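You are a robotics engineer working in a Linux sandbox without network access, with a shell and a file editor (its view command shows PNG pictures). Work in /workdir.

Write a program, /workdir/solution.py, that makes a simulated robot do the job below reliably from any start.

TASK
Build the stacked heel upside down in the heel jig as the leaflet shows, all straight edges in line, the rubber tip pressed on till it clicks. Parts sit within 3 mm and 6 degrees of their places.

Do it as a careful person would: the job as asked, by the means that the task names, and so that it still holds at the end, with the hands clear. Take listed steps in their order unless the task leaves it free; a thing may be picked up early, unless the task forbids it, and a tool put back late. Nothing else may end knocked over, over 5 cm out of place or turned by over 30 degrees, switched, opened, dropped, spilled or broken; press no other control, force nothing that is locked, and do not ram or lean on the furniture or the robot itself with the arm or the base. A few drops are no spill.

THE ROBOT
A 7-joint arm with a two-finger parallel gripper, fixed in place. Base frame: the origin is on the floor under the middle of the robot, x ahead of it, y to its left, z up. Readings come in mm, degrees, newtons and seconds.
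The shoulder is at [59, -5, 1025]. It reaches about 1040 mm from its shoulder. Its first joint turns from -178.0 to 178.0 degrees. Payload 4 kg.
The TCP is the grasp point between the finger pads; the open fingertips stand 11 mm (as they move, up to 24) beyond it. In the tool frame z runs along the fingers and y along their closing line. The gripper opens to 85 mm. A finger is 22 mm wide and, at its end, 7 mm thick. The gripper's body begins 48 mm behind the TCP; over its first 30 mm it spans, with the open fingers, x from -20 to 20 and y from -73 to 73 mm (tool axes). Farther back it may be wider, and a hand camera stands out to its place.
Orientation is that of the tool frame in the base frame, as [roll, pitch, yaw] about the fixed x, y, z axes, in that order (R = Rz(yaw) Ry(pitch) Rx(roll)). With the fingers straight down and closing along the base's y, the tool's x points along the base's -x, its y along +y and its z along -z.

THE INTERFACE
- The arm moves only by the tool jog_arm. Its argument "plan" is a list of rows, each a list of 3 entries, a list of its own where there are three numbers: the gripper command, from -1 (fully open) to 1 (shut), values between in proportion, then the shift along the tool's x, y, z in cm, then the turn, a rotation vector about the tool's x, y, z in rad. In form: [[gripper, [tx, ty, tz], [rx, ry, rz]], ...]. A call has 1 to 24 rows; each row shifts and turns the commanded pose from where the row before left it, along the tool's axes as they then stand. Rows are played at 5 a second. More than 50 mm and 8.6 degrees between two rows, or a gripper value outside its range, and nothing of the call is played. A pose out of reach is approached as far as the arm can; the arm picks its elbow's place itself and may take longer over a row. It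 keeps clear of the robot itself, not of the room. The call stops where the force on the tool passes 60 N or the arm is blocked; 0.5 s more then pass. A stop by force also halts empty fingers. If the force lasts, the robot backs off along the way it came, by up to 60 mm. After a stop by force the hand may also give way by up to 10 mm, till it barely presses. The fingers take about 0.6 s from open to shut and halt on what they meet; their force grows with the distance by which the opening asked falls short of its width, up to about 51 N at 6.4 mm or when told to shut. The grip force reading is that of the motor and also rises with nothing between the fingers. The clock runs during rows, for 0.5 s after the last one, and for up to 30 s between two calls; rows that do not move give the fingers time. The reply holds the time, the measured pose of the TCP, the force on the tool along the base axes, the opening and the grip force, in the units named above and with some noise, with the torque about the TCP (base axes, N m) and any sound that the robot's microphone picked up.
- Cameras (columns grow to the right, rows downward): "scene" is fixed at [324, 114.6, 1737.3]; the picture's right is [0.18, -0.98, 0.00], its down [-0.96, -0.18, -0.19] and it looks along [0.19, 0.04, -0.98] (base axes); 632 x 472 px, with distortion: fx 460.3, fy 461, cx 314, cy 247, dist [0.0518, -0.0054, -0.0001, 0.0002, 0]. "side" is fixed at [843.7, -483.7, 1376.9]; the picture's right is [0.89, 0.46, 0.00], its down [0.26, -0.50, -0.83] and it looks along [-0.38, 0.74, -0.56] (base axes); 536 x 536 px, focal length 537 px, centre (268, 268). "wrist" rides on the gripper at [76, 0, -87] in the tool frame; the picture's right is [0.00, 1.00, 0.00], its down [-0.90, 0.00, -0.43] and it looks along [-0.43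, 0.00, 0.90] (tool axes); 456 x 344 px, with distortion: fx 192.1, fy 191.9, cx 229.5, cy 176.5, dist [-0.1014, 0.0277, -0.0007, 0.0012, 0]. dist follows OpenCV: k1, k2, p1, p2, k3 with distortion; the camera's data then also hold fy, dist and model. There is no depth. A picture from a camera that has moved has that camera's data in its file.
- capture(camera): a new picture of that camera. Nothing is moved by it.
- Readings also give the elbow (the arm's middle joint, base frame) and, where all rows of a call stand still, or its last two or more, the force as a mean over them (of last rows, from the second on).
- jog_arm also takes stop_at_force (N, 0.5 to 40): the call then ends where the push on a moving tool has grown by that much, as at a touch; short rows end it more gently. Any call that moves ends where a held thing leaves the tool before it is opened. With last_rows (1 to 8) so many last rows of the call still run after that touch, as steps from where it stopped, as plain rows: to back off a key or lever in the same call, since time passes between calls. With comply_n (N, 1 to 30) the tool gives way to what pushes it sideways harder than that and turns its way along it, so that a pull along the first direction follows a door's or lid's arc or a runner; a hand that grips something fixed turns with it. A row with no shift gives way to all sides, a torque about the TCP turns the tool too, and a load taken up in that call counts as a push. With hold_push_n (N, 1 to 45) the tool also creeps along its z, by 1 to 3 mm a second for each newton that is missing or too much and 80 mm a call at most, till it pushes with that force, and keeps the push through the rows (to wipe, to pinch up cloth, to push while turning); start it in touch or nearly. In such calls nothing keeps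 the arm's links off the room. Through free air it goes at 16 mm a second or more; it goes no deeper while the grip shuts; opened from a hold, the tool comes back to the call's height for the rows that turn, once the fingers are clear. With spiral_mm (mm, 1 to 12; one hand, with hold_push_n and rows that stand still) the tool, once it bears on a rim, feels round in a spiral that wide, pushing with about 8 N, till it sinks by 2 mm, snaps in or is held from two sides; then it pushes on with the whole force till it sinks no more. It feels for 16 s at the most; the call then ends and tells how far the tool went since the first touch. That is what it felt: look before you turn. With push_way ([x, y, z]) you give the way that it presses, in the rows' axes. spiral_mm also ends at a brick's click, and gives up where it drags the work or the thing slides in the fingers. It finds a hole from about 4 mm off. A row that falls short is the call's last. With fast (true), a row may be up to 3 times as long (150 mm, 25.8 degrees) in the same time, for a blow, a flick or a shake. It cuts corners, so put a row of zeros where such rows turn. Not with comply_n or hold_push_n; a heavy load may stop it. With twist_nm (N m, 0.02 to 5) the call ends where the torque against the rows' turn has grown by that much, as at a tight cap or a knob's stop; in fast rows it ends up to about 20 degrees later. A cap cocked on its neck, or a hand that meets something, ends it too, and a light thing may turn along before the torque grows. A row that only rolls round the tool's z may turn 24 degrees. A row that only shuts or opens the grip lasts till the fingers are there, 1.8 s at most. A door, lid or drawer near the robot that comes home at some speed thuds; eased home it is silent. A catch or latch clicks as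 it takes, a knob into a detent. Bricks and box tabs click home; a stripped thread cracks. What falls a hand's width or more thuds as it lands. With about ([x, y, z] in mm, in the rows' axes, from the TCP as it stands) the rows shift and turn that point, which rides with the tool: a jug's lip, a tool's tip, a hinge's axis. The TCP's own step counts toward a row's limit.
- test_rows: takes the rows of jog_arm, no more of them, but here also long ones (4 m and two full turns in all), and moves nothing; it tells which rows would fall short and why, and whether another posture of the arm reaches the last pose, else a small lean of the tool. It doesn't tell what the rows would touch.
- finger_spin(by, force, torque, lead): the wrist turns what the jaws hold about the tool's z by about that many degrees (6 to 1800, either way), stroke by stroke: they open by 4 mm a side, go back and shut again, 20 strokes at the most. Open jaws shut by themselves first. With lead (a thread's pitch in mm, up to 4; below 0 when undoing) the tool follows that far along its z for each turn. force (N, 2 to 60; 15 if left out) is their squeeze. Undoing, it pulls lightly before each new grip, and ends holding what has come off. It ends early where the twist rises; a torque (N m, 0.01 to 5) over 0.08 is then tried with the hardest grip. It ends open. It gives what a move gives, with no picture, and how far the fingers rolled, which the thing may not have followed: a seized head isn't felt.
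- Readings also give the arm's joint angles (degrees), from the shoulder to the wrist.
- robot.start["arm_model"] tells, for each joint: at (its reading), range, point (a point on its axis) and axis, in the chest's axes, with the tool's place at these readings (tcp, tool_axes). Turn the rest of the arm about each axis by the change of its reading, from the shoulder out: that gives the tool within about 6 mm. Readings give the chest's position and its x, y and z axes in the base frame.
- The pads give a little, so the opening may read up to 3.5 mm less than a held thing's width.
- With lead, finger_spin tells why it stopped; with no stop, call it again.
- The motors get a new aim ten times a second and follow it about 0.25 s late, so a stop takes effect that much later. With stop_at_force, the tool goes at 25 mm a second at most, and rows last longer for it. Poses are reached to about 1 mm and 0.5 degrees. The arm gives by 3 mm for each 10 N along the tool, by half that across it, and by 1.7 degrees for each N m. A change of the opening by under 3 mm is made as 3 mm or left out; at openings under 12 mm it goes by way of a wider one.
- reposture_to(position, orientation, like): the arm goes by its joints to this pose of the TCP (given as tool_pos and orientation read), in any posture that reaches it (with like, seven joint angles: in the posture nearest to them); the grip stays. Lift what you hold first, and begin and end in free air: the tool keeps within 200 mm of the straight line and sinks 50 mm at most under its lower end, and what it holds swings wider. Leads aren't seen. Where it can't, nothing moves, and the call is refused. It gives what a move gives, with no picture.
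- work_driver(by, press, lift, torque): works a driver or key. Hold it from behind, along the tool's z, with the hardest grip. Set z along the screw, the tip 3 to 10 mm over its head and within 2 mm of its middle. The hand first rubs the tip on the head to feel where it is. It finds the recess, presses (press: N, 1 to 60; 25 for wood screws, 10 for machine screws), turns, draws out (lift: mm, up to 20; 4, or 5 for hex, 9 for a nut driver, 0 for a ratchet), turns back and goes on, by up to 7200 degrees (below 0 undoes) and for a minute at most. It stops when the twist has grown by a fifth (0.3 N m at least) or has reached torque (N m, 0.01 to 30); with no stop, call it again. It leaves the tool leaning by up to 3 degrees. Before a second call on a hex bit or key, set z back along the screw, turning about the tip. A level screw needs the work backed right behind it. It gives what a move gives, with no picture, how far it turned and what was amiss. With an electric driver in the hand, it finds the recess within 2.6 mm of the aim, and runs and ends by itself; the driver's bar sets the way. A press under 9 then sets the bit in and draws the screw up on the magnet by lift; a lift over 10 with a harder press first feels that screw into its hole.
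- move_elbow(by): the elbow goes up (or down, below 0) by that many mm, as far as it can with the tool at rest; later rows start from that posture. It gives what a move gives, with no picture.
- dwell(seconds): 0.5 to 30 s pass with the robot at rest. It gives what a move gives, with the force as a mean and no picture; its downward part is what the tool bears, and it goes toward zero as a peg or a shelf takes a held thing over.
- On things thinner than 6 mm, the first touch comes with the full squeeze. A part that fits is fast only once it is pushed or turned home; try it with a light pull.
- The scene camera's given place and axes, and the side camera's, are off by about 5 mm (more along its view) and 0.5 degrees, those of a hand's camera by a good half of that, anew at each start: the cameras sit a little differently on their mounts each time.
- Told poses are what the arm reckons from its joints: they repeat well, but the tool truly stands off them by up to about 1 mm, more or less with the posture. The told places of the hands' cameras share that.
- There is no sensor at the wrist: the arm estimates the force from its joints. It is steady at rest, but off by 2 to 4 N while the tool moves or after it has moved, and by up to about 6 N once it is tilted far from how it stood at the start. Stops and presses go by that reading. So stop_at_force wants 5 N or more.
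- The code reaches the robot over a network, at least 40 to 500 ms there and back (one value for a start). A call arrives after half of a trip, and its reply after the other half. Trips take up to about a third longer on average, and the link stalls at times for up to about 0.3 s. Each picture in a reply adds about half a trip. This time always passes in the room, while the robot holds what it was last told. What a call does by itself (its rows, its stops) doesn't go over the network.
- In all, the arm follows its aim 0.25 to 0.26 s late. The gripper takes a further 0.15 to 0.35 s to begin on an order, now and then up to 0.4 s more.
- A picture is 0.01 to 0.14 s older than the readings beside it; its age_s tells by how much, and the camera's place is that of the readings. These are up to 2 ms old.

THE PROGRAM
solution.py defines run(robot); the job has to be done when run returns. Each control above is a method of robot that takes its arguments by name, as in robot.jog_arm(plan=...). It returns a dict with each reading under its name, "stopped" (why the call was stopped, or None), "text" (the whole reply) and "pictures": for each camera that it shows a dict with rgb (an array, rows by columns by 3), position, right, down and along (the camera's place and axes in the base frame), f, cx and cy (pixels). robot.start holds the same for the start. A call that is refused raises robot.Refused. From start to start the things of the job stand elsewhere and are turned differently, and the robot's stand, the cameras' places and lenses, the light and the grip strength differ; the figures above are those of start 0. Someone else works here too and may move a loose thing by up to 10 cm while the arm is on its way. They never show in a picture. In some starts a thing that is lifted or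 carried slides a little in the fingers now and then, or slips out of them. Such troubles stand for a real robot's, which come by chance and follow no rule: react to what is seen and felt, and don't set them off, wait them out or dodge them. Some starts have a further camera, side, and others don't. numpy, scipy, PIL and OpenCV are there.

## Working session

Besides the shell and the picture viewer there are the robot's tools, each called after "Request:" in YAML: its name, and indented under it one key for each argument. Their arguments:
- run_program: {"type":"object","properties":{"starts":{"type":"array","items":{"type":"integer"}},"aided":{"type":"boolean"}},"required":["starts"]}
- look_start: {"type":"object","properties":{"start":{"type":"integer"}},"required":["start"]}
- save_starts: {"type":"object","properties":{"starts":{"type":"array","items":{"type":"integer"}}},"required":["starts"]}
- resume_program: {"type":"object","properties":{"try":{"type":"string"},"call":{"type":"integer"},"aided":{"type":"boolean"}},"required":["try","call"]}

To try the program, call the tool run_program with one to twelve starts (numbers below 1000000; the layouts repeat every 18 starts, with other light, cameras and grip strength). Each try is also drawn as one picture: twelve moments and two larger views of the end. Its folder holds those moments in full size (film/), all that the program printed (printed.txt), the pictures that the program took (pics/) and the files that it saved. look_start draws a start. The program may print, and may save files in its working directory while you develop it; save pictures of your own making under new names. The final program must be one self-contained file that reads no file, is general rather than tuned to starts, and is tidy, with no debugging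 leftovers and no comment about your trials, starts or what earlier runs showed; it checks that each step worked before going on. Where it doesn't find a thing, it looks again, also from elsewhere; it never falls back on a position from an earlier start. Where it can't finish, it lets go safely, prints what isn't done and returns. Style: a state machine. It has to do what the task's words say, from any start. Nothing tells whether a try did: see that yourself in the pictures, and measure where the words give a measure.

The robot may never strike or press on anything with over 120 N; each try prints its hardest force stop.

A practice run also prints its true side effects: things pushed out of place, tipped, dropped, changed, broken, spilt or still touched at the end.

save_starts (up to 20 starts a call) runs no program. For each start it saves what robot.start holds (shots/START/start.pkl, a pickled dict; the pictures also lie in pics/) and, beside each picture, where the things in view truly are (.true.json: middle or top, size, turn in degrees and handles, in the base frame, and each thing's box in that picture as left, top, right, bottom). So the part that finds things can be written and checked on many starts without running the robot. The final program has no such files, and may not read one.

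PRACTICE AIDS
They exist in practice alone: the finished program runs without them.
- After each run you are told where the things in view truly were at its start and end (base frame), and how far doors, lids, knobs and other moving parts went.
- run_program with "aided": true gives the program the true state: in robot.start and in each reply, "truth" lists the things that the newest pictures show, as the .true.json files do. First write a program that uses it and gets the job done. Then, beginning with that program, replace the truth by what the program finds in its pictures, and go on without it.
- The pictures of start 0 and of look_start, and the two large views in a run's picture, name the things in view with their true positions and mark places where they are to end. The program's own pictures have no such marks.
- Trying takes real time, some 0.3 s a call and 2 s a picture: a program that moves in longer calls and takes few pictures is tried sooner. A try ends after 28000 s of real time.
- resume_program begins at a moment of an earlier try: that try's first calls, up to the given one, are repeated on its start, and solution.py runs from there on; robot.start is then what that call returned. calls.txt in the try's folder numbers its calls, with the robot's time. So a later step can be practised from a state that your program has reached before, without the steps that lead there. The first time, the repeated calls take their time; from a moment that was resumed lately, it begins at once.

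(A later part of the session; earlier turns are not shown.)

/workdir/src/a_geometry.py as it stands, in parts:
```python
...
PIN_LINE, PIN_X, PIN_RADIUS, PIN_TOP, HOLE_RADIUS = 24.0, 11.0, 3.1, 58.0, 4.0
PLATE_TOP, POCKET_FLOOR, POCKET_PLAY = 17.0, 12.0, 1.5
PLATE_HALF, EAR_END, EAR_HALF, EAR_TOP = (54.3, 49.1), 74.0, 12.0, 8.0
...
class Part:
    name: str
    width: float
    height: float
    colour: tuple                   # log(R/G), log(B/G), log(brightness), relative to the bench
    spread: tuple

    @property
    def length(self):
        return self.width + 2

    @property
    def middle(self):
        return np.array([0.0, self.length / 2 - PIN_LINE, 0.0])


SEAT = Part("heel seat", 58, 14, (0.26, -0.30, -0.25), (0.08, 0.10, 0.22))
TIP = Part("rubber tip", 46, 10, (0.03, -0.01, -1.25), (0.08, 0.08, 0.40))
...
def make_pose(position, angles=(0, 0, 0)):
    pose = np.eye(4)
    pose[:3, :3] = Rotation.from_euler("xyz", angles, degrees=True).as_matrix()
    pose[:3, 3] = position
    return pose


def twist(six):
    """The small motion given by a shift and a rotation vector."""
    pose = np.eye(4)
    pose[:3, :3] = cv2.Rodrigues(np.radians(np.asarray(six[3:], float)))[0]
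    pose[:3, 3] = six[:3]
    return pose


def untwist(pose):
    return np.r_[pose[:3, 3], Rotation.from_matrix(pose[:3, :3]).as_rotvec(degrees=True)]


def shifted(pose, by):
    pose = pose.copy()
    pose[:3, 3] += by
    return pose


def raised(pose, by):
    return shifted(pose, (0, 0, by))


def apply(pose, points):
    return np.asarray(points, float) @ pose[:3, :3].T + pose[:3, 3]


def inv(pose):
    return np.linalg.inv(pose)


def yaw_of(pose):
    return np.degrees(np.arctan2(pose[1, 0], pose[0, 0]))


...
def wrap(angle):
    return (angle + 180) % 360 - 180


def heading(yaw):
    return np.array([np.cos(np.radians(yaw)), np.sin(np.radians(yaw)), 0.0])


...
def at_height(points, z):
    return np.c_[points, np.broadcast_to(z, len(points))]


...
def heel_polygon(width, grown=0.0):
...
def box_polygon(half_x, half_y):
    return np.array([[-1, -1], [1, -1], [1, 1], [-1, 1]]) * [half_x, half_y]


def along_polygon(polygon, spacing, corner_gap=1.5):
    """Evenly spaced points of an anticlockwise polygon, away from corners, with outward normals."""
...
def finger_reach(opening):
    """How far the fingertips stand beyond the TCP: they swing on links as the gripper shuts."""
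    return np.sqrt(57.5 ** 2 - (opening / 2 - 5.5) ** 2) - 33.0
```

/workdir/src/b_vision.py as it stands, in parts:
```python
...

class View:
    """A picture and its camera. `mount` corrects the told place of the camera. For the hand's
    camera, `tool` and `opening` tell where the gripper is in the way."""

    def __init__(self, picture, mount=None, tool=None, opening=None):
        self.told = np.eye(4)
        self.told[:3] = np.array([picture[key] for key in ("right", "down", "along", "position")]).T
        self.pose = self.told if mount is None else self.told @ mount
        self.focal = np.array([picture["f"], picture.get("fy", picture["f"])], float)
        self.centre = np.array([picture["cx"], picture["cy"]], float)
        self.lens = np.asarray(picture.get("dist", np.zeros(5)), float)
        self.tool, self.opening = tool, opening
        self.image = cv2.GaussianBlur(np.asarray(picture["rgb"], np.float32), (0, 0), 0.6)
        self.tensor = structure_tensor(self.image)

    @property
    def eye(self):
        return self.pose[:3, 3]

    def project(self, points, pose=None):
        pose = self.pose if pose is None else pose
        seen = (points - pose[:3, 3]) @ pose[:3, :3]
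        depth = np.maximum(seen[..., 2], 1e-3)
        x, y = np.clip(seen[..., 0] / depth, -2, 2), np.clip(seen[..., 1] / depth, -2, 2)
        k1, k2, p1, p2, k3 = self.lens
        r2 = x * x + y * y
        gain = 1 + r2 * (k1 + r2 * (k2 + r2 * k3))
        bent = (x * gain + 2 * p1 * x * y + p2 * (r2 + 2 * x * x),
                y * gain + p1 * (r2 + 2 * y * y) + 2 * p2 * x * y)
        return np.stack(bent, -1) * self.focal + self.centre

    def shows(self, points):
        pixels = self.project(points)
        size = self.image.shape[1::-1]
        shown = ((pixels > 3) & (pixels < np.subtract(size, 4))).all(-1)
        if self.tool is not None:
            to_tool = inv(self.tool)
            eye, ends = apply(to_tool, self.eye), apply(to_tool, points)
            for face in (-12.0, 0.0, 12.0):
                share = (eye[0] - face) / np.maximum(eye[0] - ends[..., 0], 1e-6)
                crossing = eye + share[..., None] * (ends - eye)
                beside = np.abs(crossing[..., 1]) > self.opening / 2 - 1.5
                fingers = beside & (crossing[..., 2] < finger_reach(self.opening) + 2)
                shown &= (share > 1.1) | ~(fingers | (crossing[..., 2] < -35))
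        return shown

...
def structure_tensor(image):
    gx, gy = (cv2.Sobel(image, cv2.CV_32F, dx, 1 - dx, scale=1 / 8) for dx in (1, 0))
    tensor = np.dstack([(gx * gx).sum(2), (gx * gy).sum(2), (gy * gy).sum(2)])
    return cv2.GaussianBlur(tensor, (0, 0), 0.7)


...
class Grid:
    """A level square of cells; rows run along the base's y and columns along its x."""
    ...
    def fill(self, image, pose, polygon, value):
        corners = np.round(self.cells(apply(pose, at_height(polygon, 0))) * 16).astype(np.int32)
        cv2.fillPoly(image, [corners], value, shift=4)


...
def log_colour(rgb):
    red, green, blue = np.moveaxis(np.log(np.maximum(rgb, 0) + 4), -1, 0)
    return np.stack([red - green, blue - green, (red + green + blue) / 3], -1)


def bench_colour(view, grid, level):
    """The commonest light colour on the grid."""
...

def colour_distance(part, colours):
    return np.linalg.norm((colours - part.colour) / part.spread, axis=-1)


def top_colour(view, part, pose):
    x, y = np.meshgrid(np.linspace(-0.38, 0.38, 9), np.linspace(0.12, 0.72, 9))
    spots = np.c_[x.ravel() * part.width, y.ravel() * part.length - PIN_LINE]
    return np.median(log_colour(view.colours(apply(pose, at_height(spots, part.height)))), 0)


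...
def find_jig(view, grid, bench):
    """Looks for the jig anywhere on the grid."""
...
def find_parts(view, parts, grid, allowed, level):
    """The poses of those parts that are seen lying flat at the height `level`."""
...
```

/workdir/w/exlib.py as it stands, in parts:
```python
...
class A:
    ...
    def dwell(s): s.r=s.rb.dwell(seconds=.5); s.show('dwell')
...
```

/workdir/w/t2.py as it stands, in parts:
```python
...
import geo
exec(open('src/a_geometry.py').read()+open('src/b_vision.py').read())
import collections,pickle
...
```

```bash
cd /workdir; python - <<'E'
a=open('src/a_geometry.py').read()
old=a[a.index('SEAT = Part('):a.index('    TIP,\n)')]
new='''SEAT = Part("heel seat", 58, 14, (0.25, -0.29, -0.24))
TIP = Part("rubber tip", 46, 10, (0.04, -0.01, -1.05))
LEAFLET_ORDER = (
    SEAT,
    Part("brown lift", 56, 8, (0.29, -0.15, -0.58)),
    Part("cream lift", 54, 8, (0.04, -0.08, 0.20)),
    Part("red lift", 52, 8, (0.77, 0.01, -0.50)),
    Part("tan lift", 50, 8, (0.19, -0.26, -0.05)),
    Part("blue lift", 48, 8, (-0.18, 0.35, -0.45)),
'''
a=a.replace(old,new).replace('    spread: tuple\n','')
open('src/a_geometry.py','w').write(a)
b=open('src/b_vision.py').read()
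old=b[b.index('def colour_distance'):b.index('def top_colour')]
new='''def colour_distance(part, colour):
    """Gloss may pale a colour and shadow may darken it, but its hue stays."""
    strength = np.hypot(*part.colour[:2])
    way = np.array(part.colour[:2]) / strength
    off = colour - part.colour
    return np.linalg.norm([off[:2] @ way / (0.04 + 0.13 * strength),
                           off[:2] @ [-way[1], way[0]] / 0.035,
                           off[2] / (0.12 if off[2] > 0 else 0.28)])


'''
b=b.replace(old,new)
old=b[b.index('class View:'):b.index('    @property\n    def eye')]
new='''class View:
    """A picture and its camera. `mount` corrects the told place of the camera. For the hand's
    camera, `tool`, `opening` and `cover` (the points of a held part) tell what is in the way."""

    def __init__(self, picture, mount=None, tool=None, opening=None):
        self.told = np.eye(4)
        self.told[:3] = np.array([picture[key] for key in ("right", "down", "along", "position")]).T
        self.pose = self.told if mount is None else self.told @ mount
        self.focal = np.array([picture["f"], picture.get("fy", picture["f"])], float)
        self.centre = np.array([picture["cx"], picture["cy"]], float)
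        self.lens = np.asarray(picture.get("dist", np.zeros(5)), float)
        self.tool, self.opening = tool, opening
        self.image = cv2.GaussianBlur(np.asarray(picture["rgb"], np.float32), (0, 0), 0.6)
        self.tensor = structure_tensor(self.image)
        self.clear = np.pad(np.ones(np.subtract(self.image.shape[:2], 8), np.uint8), 4)

    def cover(self, points):
        """Marks what lies behind these points as out of sight."""
        hull = cv2.convexHull(np.round(self.project(points)).astype(np.int32))
        cv2.fillConvexPoly(self.clear, hull, 0)
        cv2.polylines(self.clear, [hull], True, 0, 7)

'''.replace(', `opening` and `cover` (the points of a held part) tell what is in the way',' and `opening` tell where the gripper is in the way')
b=b.replace(old,new)
b=b.replace('''        pixels = self.project(points)
        size = self.image.shape[1::-1]
        shown = ((pixels > 3) & (pixels < np.subtract(size, 4))).all(-1)
''','''        pixels = np.clip(np.round(self.project(points)), 0, np.subtract(self.clear.shape[::-1], 1))
        shown = self.clear[pixels[..., 1].astype(int), pixels[..., 0].astype(int)] > 0
''')
open('src/b_vision.py','w').write(b)
E
cat > src/c_arm.py <<'E'


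# ------------------------------------------------------------------ the arm

FULL_OPENING = 85.0
WRIST_BEHIND_TCP, WRIST_RANGE, ROLL_RANGE = 309.5, (290.0, 712.0), 165.0
ROW_SHIFT, ROW_TURN, ROWS_PER_CALL = 40.0, 7.5, 24


class Trouble(Exception):
    """A step has not worked; the message says what was seen or felt."""


def tool_pose(position, yaw, lean=0.0):
    """Fingers down and the camera toward `yaw`; `lean` points the fingers that way, too."""
    return make_pose(position, (180, 0, yaw)) @ twist([0, 0, 0, 0, lean, 0])


def between(a, b, share):
    six = untwist(inv(a) @ b)
    return a @ twist(share * six)


class Arm:
    def __init__(self, robot):
        self.robot, self.reading = robot, robot.start
        joints = np.array(robot.start["arm_model"]["point"]) + robot.start["chest position"]
        self.shoulder = np.r_[joints[0, :2], joints[1, 2]]
        self.aim = self.pose            # the commanded pose, from which the next rows start
        self.opening_asked = min(self.opening, FULL_OPENING)
        self.held_width = None
        self.clicks = 0

    @property
    def pose(self):
        return make_pose(self.reading["tool_pos"], self.reading["orientation"])

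    @property
    def opening(self):
        return self.reading["opening"]

    @property
    def fingertips(self):
        """The height of the lowest point of the fingers."""
        return self.pose[2, 3] - finger_drop(self.pose, self.opening)

    def wrist(self, pose):
        """The wrist's level distance and bearing from the shoulder, and its height over it."""
        x, y, z = apply(pose, (0, 0, -WRIST_BEHIND_TCP)) - self.shoulder
        return np.hypot(x, y), np.degrees(np.arctan2(y, x)), z

    def roll(self, pose):
        """About how far the last joint is turned at that pose."""
        return wrap(yaw_of(pose) - self.wrist(pose)[1])

    def reaches(self, pose, spare=0.0):
        radius, _, height = self.wrist(pose)
        return (WRIST_RANGE[0] + spare < np.hypot(radius, height) < WRIST_RANGE[1] - spare
                and abs(self.roll(pose)) < ROLL_RANGE - spare / 2)

    def arc_to(self, target):
        """Poses on an arc round the shoulder, turning the way that the last joint can go."""
        start, last_joint = self.aim, self.reading["joint angles"][6]
        first = np.array([*self.wrist(start)[:2], last_joint + wrap(self.roll(start) - last_joint)])
        last = np.array([*self.wrist(target)[:2], self.roll(target)])
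        leans = [make_pose((0, 0, 0), (0, 0, -yaw_of(pose))) @ pose for pose in (start, target)]
        poses = []
        for share in np.linspace(0, 1, 25):
            radius, bearing, roll = first + share * (last - first)
            pose = make_pose((0, 0, 0), (0, 0, bearing + roll)) @ between(*leans, share)
            pose[:3, 3] = self.shoulder + radius * heading(bearing) + WRIST_BEHIND_TCP * pose[:3, 2]
            pose[2, 3] = start[2, 3] + share * (target[2, 3] - start[2, 3])
            poses.append(pose)
        return poses

    def take(self, reply):
        self.reading = reply
        self.clicks += "click" in reply["text"].lower()
        if self.held_width is not None and self.opening < self.held_width / 2:
            self.held_width, self.aim = None, self.pose
            raise Trouble("the part slipped out of the fingers")

    def play(self, poses, **options):
        """Goes through the poses, one row each. Tells whether the rows ran to their end."""
        grip = 1 - 2 * self.opening_asked / FULL_OPENING
        for first in range(0, len(poses), ROWS_PER_CALL):
            rows = []
            for pose in poses[first:first + ROWS_PER_CALL]:
                six, self.aim = untwist(inv(self.aim) @ pose), pose
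                rows.append([grip, (six[:3] / 10).tolist(), np.radians(six[3:]).tolist()])
            self.take(self.robot.jog_arm(plan=rows, **options))
            if self.reading["stopped"] or "out of reach" in self.reading["text"]:
                self.aim = self.pose
                return False
        return True

    def follow(self, poses):
        """Goes along the poses in free air, in even rows."""
        poses = [self.aim, *poses]
        steps = np.array([untwist(inv(a) @ b) for a, b in zip(poses, poses[1:])])
        rows = np.maximum(np.linalg.norm(steps[:, :3], axis=1) / ROW_SHIFT,
                          np.linalg.norm(steps[:, 3:], axis=1) / ROW_TURN)
        run = np.r_[0, np.cumsum(rows + 1e-6)]
        places = np.interp(np.linspace(0, run[-1], int(run[-1]) + 2)[1:], run, range(len(poses)))
        legs = np.minimum(places.astype(int), len(poses) - 2)
        path = [between(poses[leg], poses[leg + 1], at - leg) for leg, at in zip(legs, places)]
        if not self.play(path) or np.linalg.norm(self.pose[:3, 3] - self.aim[:3, 3]) > 8:
            self.aim = self.pose
            raise Trouble("the arm did not get where it was sent")
        self.aim = between(self.aim, self.pose, 0.4)

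    def move(self, target):
        self.follow([target])

    def feel_down(self, depth, force=6.0):
        """Goes down until the hand or its load touches something. Tells whether it did."""
        start = self.aim
        slow = min(depth, 14.0)
        depths = np.r_[np.linspace(0, depth - slow, int(np.ceil((depth - slow) / 5)) + 1)[1:],
                       np.linspace(depth - slow, depth, int(np.ceil(slow / 2)) + 1)[1:]]
        if self.play([raised(start, -each) for each in depths], stop_at_force=force):
            return False
        self.aim = raised(start, self.pose[2, 3] - start[2, 3])
        return True

    def open_to(self, opening):
        self.held_width = None
        if opening != self.opening_asked:
            self.opening_asked = opening
            self.play([self.aim])

    def shut_on(self, width):
        """Tells whether the fingers have closed on something of that width."""
        self.open_to(0.0)
        self.rest()
        if not width - 6 < self.opening < width + 3:
            return False
        self.held_width = width
        return True

    def rest(self):
        self.take(self.robot.dwell(seconds=0.5))

    def picture(self, camera):
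        self.rest()
        return self.robot.capture(camera=camera)["pictures"][camera]
E
cat >> src/a_geometry.py <<'E'


def finger_drop(pose, opening):
    """How far the lowest corner of the fingertips lies under the TCP."""
    down = -pose[2, :3]
    return finger_reach(opening) * down[2] + 11 * abs(down[0]) + opening / 2 * abs(down[1])


def box_points(x, y, z, spacing):
    runs = [np.linspace(low, high, int((high - low) / spacing) + 2) for low, high in (x, y, z)]
    return np.array(list(itertools.product(*runs)))


def hand_points(opening):
    """Points that fill the hand, in the tool frame: fingers, links, body, wrist and cameras."""
    half, tip = opening / 2, finger_reach(opening)
    side = np.vstack([box_points((-11, 11), (half, half + 7.5), (tip - 37, tip), 4),
                      box_points((-20, 20), (half, half + 22), (-48, tip - 37), 8),
                      box_points((-22, 22), (0, 75), (-80, -46), 12),
                      box_points((-60, 46), (0, 46), (-220, -74), 20),
                      box_points((46, 98), (0, 18), (-120, -74), 12),
                      box_points((46, 88), (0, 52), (-150, -120), 15)])
    return np.vstack([side, side * [1, -1, 1]])


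def part_points(part):
    rim = along_polygon(heel_polygon(part.width), 4.0, corner_gap=0)[0]
    return np.vstack([at_height(rim, 0), at_height(rim, part.height)])
E
cat > src/d_bench.py <<'E'


# ------------------------------------------------------------------ the bench and where to grip

SMALL_THING, TALL_THING, LEANING_SLOPE = 32.0, 275.0, 2.0
MARGINS = (8.0, 4.5, 2.5)
HOVER = 62.0


def disc(radius):
    return cv2.getStructuringElement(cv2.MORPH_ELLIPSE, (2 * round(radius) + 1,) * 2)


def jig_blocks():
    return (box_polygon(EAR_END, EAR_HALF), EAR_TOP + 3), (box_polygon(*PLATE_HALF), PLATE_TOP)


class Bench:
    """What is known of the bench: its height, the jig, the loose parts and other things on it."""

    def __init__(self, level, jig):
        self.level, self.jig = level, jig
        self.grid = Grid(jig[:3, 3], 480, 1.5)
        self.loose = {}
        self.built = []
        self.bare = self.clutter = None

    def off_jig(self, grid):
        x, y, _ = np.moveaxis(np.abs(apply(inv(self.jig), grid.points(self.level))), -1, 0)
        return (x > PLATE_HALF[0] + 10) | (y > PLATE_HALF[1] + 10)

    def survey(self, view, parts):
        """Finds the bare bench, the loose parts on it and how high everything else may stand."""
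        grid, cell = self.grid, self.grid.cell
        points = grid.points(self.level)
        white = bench_colour(view, Grid(self.jig[:3, 3], 250, 4), self.level)
        colours = cv2.GaussianBlur(log_colour(view.colours(points)) - white, (0, 0), 1.2)
        light = colours[..., 2]
        smooth = cv2.morphologyEx(light, cv2.MORPH_GRADIENT, disc(2)) < 0.11
        plain = (np.abs(colours[..., :2]) < 0.04).all(2) & (np.abs(light + 0.2) < 0.4) & smooth
        plain = cv2.morphologyEx(np.uint8(plain & view.shows(points)), cv2.MORPH_OPEN, disc(2))
        labels = ndimage.label(plain)[0]
        near_jig = np.linalg.norm(grid.xy - self.jig[:2, 3], axis=2) < 130
        bare = np.uint8(labels == np.bincount(labels[near_jig], minlength=2)[1:].argmax() + 1)
        top = cv2.morphologyEx(bare, cv2.MORPH_CLOSE, disc(50 / cell))

        coarse = Grid(self.jig[:3, 3], 480, 2.5)
        reach = self.look_up(cv2.dilate(top, disc(30 / cell)), coarse.xy) > 0
        self.loose = find_parts(view, parts, coarse, reach & self.off_jig(coarse), self.level)

        known = np.zeros_like(bare)
        for pose, polygon, height in self.blocks():
            for z in (0, height):
                grid.fill(known, self.seen_at(view, pose, z), polygon, 1)
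        bare |= cv2.dilate(known, disc(9 / cell))
        things = cv2.morphologyEx(1 - bare, cv2.MORPH_OPEN, disc(3))
        dark = np.uint8((light < -0.75) | ~view.shows(points))
        floor = cv2.morphologyEx(dark, cv2.MORPH_OPEN, disc(25 / cell))
        things &= 1 - cv2.dilate(floor, disc(12 / cell))
        large = cv2.morphologyEx(things, cv2.MORPH_OPEN, disc(24 / cell))
        slope = ndimage.distance_transform_edt(large) * cell * LEANING_SLOPE
        self.clutter = np.float32(np.minimum(things * SMALL_THING + slope, TALL_THING))
        self.bare = (bare > 0) & (floor == 0)

    def seen_at(self, view, pose, height):
        """Where on the bench a thing shows that stands so high over this pose."""
        return shifted(pose, (pose[:3, 3] - view.eye) * height / (view.eye[2] - self.level - height))

    def blocks(self, without=None):
        """The pose, outline and height of the things of the job."""
        blocks = [(self.jig, polygon, height) for polygon, height in jig_blocks()]
        for part, pose in self.loose.items():
            if part is not without:
                blocks.append((pose, heel_polygon(part.width), pose[2, 3] - self.level + part.height))
                if part is SEAT:
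                    blocks.append((pose, box_polygon(PIN_X + 4, 4), PIN_TOP))
        if self.built:
            blocks.append((self.jig, heel_polygon(SEAT.width), POCKET_FLOOR + PIN_TOP))
        return sorted(blocks, key=lambda block: block[2])

    def relief(self, without=None):
        """The heights over the bench, with everything widened by each of the margins."""
        heights = np.zeros_like(self.clutter)
        for pose, polygon, height in self.blocks(without):
            self.grid.fill(heights, pose, polygon, float(height))
        heights = np.maximum(heights, self.clutter)
        return [cv2.dilate(heights, disc(margin / self.grid.cell)) for margin in MARGINS]

    def look_up(self, image, points):
        cells = np.clip(np.round(self.grid.cells(points)), 0, len(image) - 1).astype(int)
        return image[cells[..., 1], cells[..., 0]]

    def headroom(self, heights, points):
        """How far these points stay over whatever stands on the bench."""
        under = self.look_up(heights, points)
        return np.min(points[..., 2] - self.level - under, where=under > 0, initial=np.inf)

    def shift(self, by):
        self.grid.corner = self.grid.corner + by[:2]
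        self.grid.xy = self.grid.xy + by[:2]
        self.level += by[2]
        self.loose = {part: shifted(pose, by) for part, pose in self.loose.items()}


@dataclass(frozen=True)
class Grasp:
    """A way to hold a part: the tool's turn and lean against it, and the play of the fingers."""
    part: Part
    turn: float
    lean: float
    play: float

    def span(self):
        """The middle and the width of the part between the pads."""
        rim = along_polygon(heel_polygon(self.part.width), 0.5, corner_gap=0)[0]
        along, across = heading(self.turn)[:2], heading(self.turn + 90)[:2]
        reach = rim @ across
        contacts = [rim[np.abs(reach - end) < 0.4].mean(0) for end in (reach.min(), reach.max())]
        middle = along * np.mean(contacts @ along) + across * (reach.min() + reach.max()) / 2
        return middle, np.ptp(reach)

    @property
    def width(self):
        return self.span()[1]

    @property
    def opening(self):
        return min(self.width + self.play, FULL_OPENING)

    def tool(self, pose):
        """The tool's pose on a part at `pose`. The seat is held above the pocket's rim."""
        middle, width = self.span()
        tool = tool_pose([*middle, 0], self.turn, self.lean)
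        clear = PLATE_TOP - POCKET_FLOOR + 2 if self.part is SEAT and not self.lean else 0.8
        tool[:2, 3] -= tool[:2, 2] * finger_reach(width) - tool[:2, 0] * min(self.lean / 5, 6)
        return pose @ raised(tool, clear + finger_drop(tool, width))

    def hover(self, pose):
        return raised(self.tool(pose), HOVER)


def grasp_cost(grasp, pose, bench, relief, arm):
    """Infinite where the hand can't get there. Also tells whether it can go on to the jig."""
    tool = grasp.tool(pose)
    if not (arm.reaches(tool, 4) and arm.reaches(raised(tool, HOVER + 20), 4)):
        return np.inf, False
    points = apply(tool, hand_points(grasp.opening))
    points[:, 2] -= points[:, 2].min() - pose[2, 3]
    clear = [bench.headroom(heights, points) > 0 for heights in relief]
    if not any(clear):
        return np.inf, False
    over_jig = raised(grasp.tool(bench.jig), 100)
    direct = not grasp.lean and arm.reaches(over_jig, 4)
    cost = ((0, 1.5, 5)[clear.index(True)] + (12 - grasp.play) / 3 + grasp.lean / 10
            + {90: 0, 0: 0.8}.get(grasp.turn % 180, 4) + 8 * (not direct)
            + max(0, abs(arm.roll(tool)) - 120) / 50 + max(0, abs(arm.roll(over_jig)) - 120) / 50
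            + 2 * (not arm.reaches(shifted(over_jig, -STAND_BACK * over_jig[:3, 0]))))
    return cost, direct


def plan_grasp(part, pose, bench, arm, favourite=None):
    """The best grasp, and whether it also serves to put the part into the jig."""
    relief, options = bench.relief(without=part), []
    for turn, lean, play in itertools.product(range(0, 360, 45), range(0, 50, 8), (12, 6)):
        grasp = Grasp(part, turn, lean, play)
        cost, direct = grasp_cost(grasp, pose, bench, relief, arm)
        options.append((cost - 1.5 * (grasp == favourite), grasp, direct))
    cost, grasp, direct = min(options, key=lambda option: option[0])
    return (grasp, direct) if np.isfinite(cost) else (None, False)


def free_spot(part, pose, held, bench, arm):
    """Where to set down a held part so that it can be gripped anew from straight above."""
    relief = bench.relief(without=part)
    room = ndimage.distance_transform_edt(bench.bare & (relief[-1] == 0)) * bench.grid.cell
    spots = bench.grid.xy[::10, ::10].reshape(-1, 2)
    room = bench.look_up(room, spots)
    radius = np.linalg.norm(spots - arm.shoulder[:2], axis=1)
    merit = (np.minimum(room, 70) - np.linalg.norm(spots - pose[:2, 3], axis=1) / 20
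             - np.maximum(radius - 620, 0))
    tool = pose @ inv(held)
    grip_turn = yaw_of(tool) - yaw_of(pose)
    for index in np.argsort(-merit)[:150]:
        bearing = np.degrees(np.arctan2(*(spots[index] - arm.shoulder[:2])[::-1]))
        for roll in np.clip(arm.roll(tool), -110, 110) + np.array([0, -40, 40]):
            spot = make_pose([*spots[index], bench.level], (0, 0, bearing + roll - grip_turn))
            there = spot @ inv(held)
            if (room[index] > 42 and arm.reaches(there, 6) and arm.reaches(raised(there, 90), 6)
                    and bench.headroom(relief[0], apply(there, hand_points(FULL_OPENING))) > 0
                    and plan_grasp(part, spot, bench, arm)[1]):
                return spot
    return None
E
cat > w/t4.py <<'E'
import sys,time,glob; sys.path.insert(0,'w')
import geo
exec(''.join(open(f).read() for f in sorted(glob.glob('src/[a-d]_*.py')))); STAND_BACK=60
cv2.setNumThreads(1)
class R: pass
ims=[]
for i in map(int,sys.argv[2:]):
    s=geo.start(i); r=R(); r.start=s; arm=Arm(r)
    v=View(s['pictures']['scene']); j=find_jig(v,Grid((450,0),750,3),740); t0=time.time()
    b=Bench(740,j); b.survey(v,LEAFLET_ORDER); t1=time.time()
    im=np.clip(v.colours(b.grid.points(740)),0,255); h=b.relief()[2]
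    im[...,0]=np.where(h>0,im[...,0]*.5+60+h/275*67,im[...,0]); im[...,1]=np.where(h>0,im[...,1]*.5*(1-h/400),im[...,1]); im[...,2]=np.where((h==0)&~b.bare,200,im[...,2])
    im=im.astype(np.uint8); line=[]
    for p in LEAFLET_ORDER:
        if p not in b.loose: line.append(p.name+' MISS'); continue
        g,d=plan_grasp(p,b.loose[p],b,arm); sp=''
        if g:
            P=hand_points(g.opening); P=apply(g.tool(b.loose[p]),P[P[:,2]>finger_reach(g.opening)-1])
            for c in b.grid.cells(P).astype(int): im[c[1],c[0]]=(0,255,0)
            if not d:
                sp=free_spot(p,b.loose[p],inv(g.tool(b.loose[p]))@b.loose[p],b,arm)
                if sp is not None: cv2.circle(im,tuple(b.grid.cells(sp[:3,3]).astype(int)),18,(255,255,0),1); sp=sp[:2,3].round()
        line.append(f'{p.name[:3]} {g and (g.turn,g.lean,g.play)}{"" if d else " SHIFT "+str(sp)}')
        del b.loose[p]
    print(i,f'{t1-t0:.1f} {time.time()-t1:.1f}',' | '.join(line),flush=True)
    ims.append(im[::-1][20:-20,20:-20])
while len(ims)%3: ims.append(ims[0]*0)
cv2.imwrite(sys.argv[1],np.vstack([np.hstack(ims[i:i+3]) for i in range(0,len(ims),3)])[...,::-1])
E
export OMP_NUM_THREADS=1 OPENBLAS_NUM_THREADS=1; (python w/t4.py w/a.png 0 1 2 3 4 5 6 7 8 > w/o1 2>&1 & python w/t4.py w/b.png 9 10 11 12 13 14 15 16 17 > w/o2 2>&1; wait); cat w/o1 w/o2
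```

```text
0 4.9 0.9 hee (90, 0, 12) | bro (270, 16, 12) SHIFT [563. 360.] | cre (90, 0, 12) | red (270, 0, 12) | tan (270, 0, 12) | blu (90, 0, 12) | rub (90, 0, 12)
1 4.6 1.0 hee (270, 24, 12) SHIFT [436. 484.] | bro (0, 0, 12) | cre (0, 0, 12) | red (0, 8, 12) SHIFT [436. 484.] | tan (90, 0, 12) | blu (90, 0, 12) | rub (90, 0, 12)
2 4.4 0.7 heel seat MISS | bro (90, 0, 12) | cre (90, 0, 12) | red (90, 0, 12) | tan (0, 0, 12) | blu (90, 0, 12) | rub (90, 0, 12)
3 4.8 0.8 hee (90, 0, 12) | bro (0, 0, 12) | cre (135, 0, 12) | red (90, 0, 12) | tan (90, 0, 12) | blu (90, 0, 12) | rub (90, 0, 12)
4 4.4 0.9 hee (90, 0, 12) | bro (90, 0, 12) | cre (90, 0, 12) | red (180, 0, 12) | tan (90, 0, 12) | blu (180, 8, 12) SHIFT [528. 392.] | rub (0, 24, 12) SHIFT [528. 392.]
5 3.9 0.8 hee (90, 0, 12) | bro (90, 0, 12) | cre (90, 0, 12) | red (180, 0, 12) | tan (90, 0, 12) | blu (0, 0, 12) | rub (90, 0, 12)
6 4.3 0.7 hee (0, 0, 12) | bro (90, 0, 12) | cre (0, 0, 12) | red (90, 0, 12) | tan (0, 0, 12) | blu (90, 0, 12) | rub (90, 0, 12)
7 4.2 0.7 hee (90, 0, 6) | bro (0, 0, 12) | cre (90, 0, 12) | red (90, 0, 12) | tan (270, 0, 12) | blu (315, 0, 12) | rub (90, 0, 12)
8 4.2 1.0 hee (90, 0, 12) | bro (45, 0, 12) | cre (90, 0, 12) | red (180, 8, 12) SHIFT [546. 378.] | tan (90, 0, 12) | blu (270, 0, 12) | rub (90, 16, 12) SHIFT [546. 108.]
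9 4.8 1.1 hee (90, 0, 12) | bro (90, 0, 12) | cre (90, 16, 12) SHIFT [401. 443.] | red (0, 8, 12) SHIFT [296. 218.] | tan (90, 0, 12) | blu (90, 0, 12) | rub (90, 0, 12)
10 4.4 1.0 hee (0, 0, 12) | bro (45, 0, 12) | cre (90, 0, 12) | red (0, 8, 12) SHIFT [449. 462.] | tan (90, 0, 12) | blu (225, 0, 6) | rub (180, 16, 12) SHIFT [629. 237.]
11 4.4 1.0 hee (90, 0, 12) | bro (90, 0, 12) | cre (90, 0, 12) | red (90, 24, 12) SHIFT [671.  -2.] | tan (270, 0, 12) | blu (90, 0, 12) | rub (90, 0, 12)
12 4.5 0.9 hee (90, 0, 12) | bro (90, 0, 12) | cre (90, 0, 12) | red (180, 0, 12) | tan (90, 0, 12) | blu (45, 16, 12) SHIFT [648. 198.] | rub (90, 0, 12)
13 4.7 1.0 hee (180, 16, 12) SHIFT [525. 341.] | bro (90, 0, 12) | cre (90, 0, 12) | red (270, 32, 12) SHIFT [675.  71.] | tan (90, 0, 12) | blu (90, 0, 12) | rub (90, 0, 12)
14 4.1 0.8 hee (90, 0, 12) | bro (90, 0, 12) | cre (90, 0, 12) | red (90, 0, 12) | tan (90, 0, 12) | blu (90, 0, 12) | rub (90, 0, 12)
15 4.1 0.8 hee (90, 0, 12) | bro (90, 0, 12) | cre (0, 0, 12) | red (90, 0, 12) | tan (90, 0, 12) | blu (90, 0, 12) | rub (90, 0, 12)
16 4.3 0.8 hee (45, 0, 12) | bro (90, 0, 12) | cre (0, 0, 12) | red (90, 0, 12) | tan (90, 0, 12) | blu (90, 0, 12) | rub (90, 0, 12)
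17 4.3 0.8 hee (90, 0, 12) | bro (90, 0, 12) | cre (90, 0, 12) | red (90, 16, 12) SHIFT [401. 334.] | tan (90, 0, 12) | blu (180, 0, 12) | rub (90, 0, 12)
```

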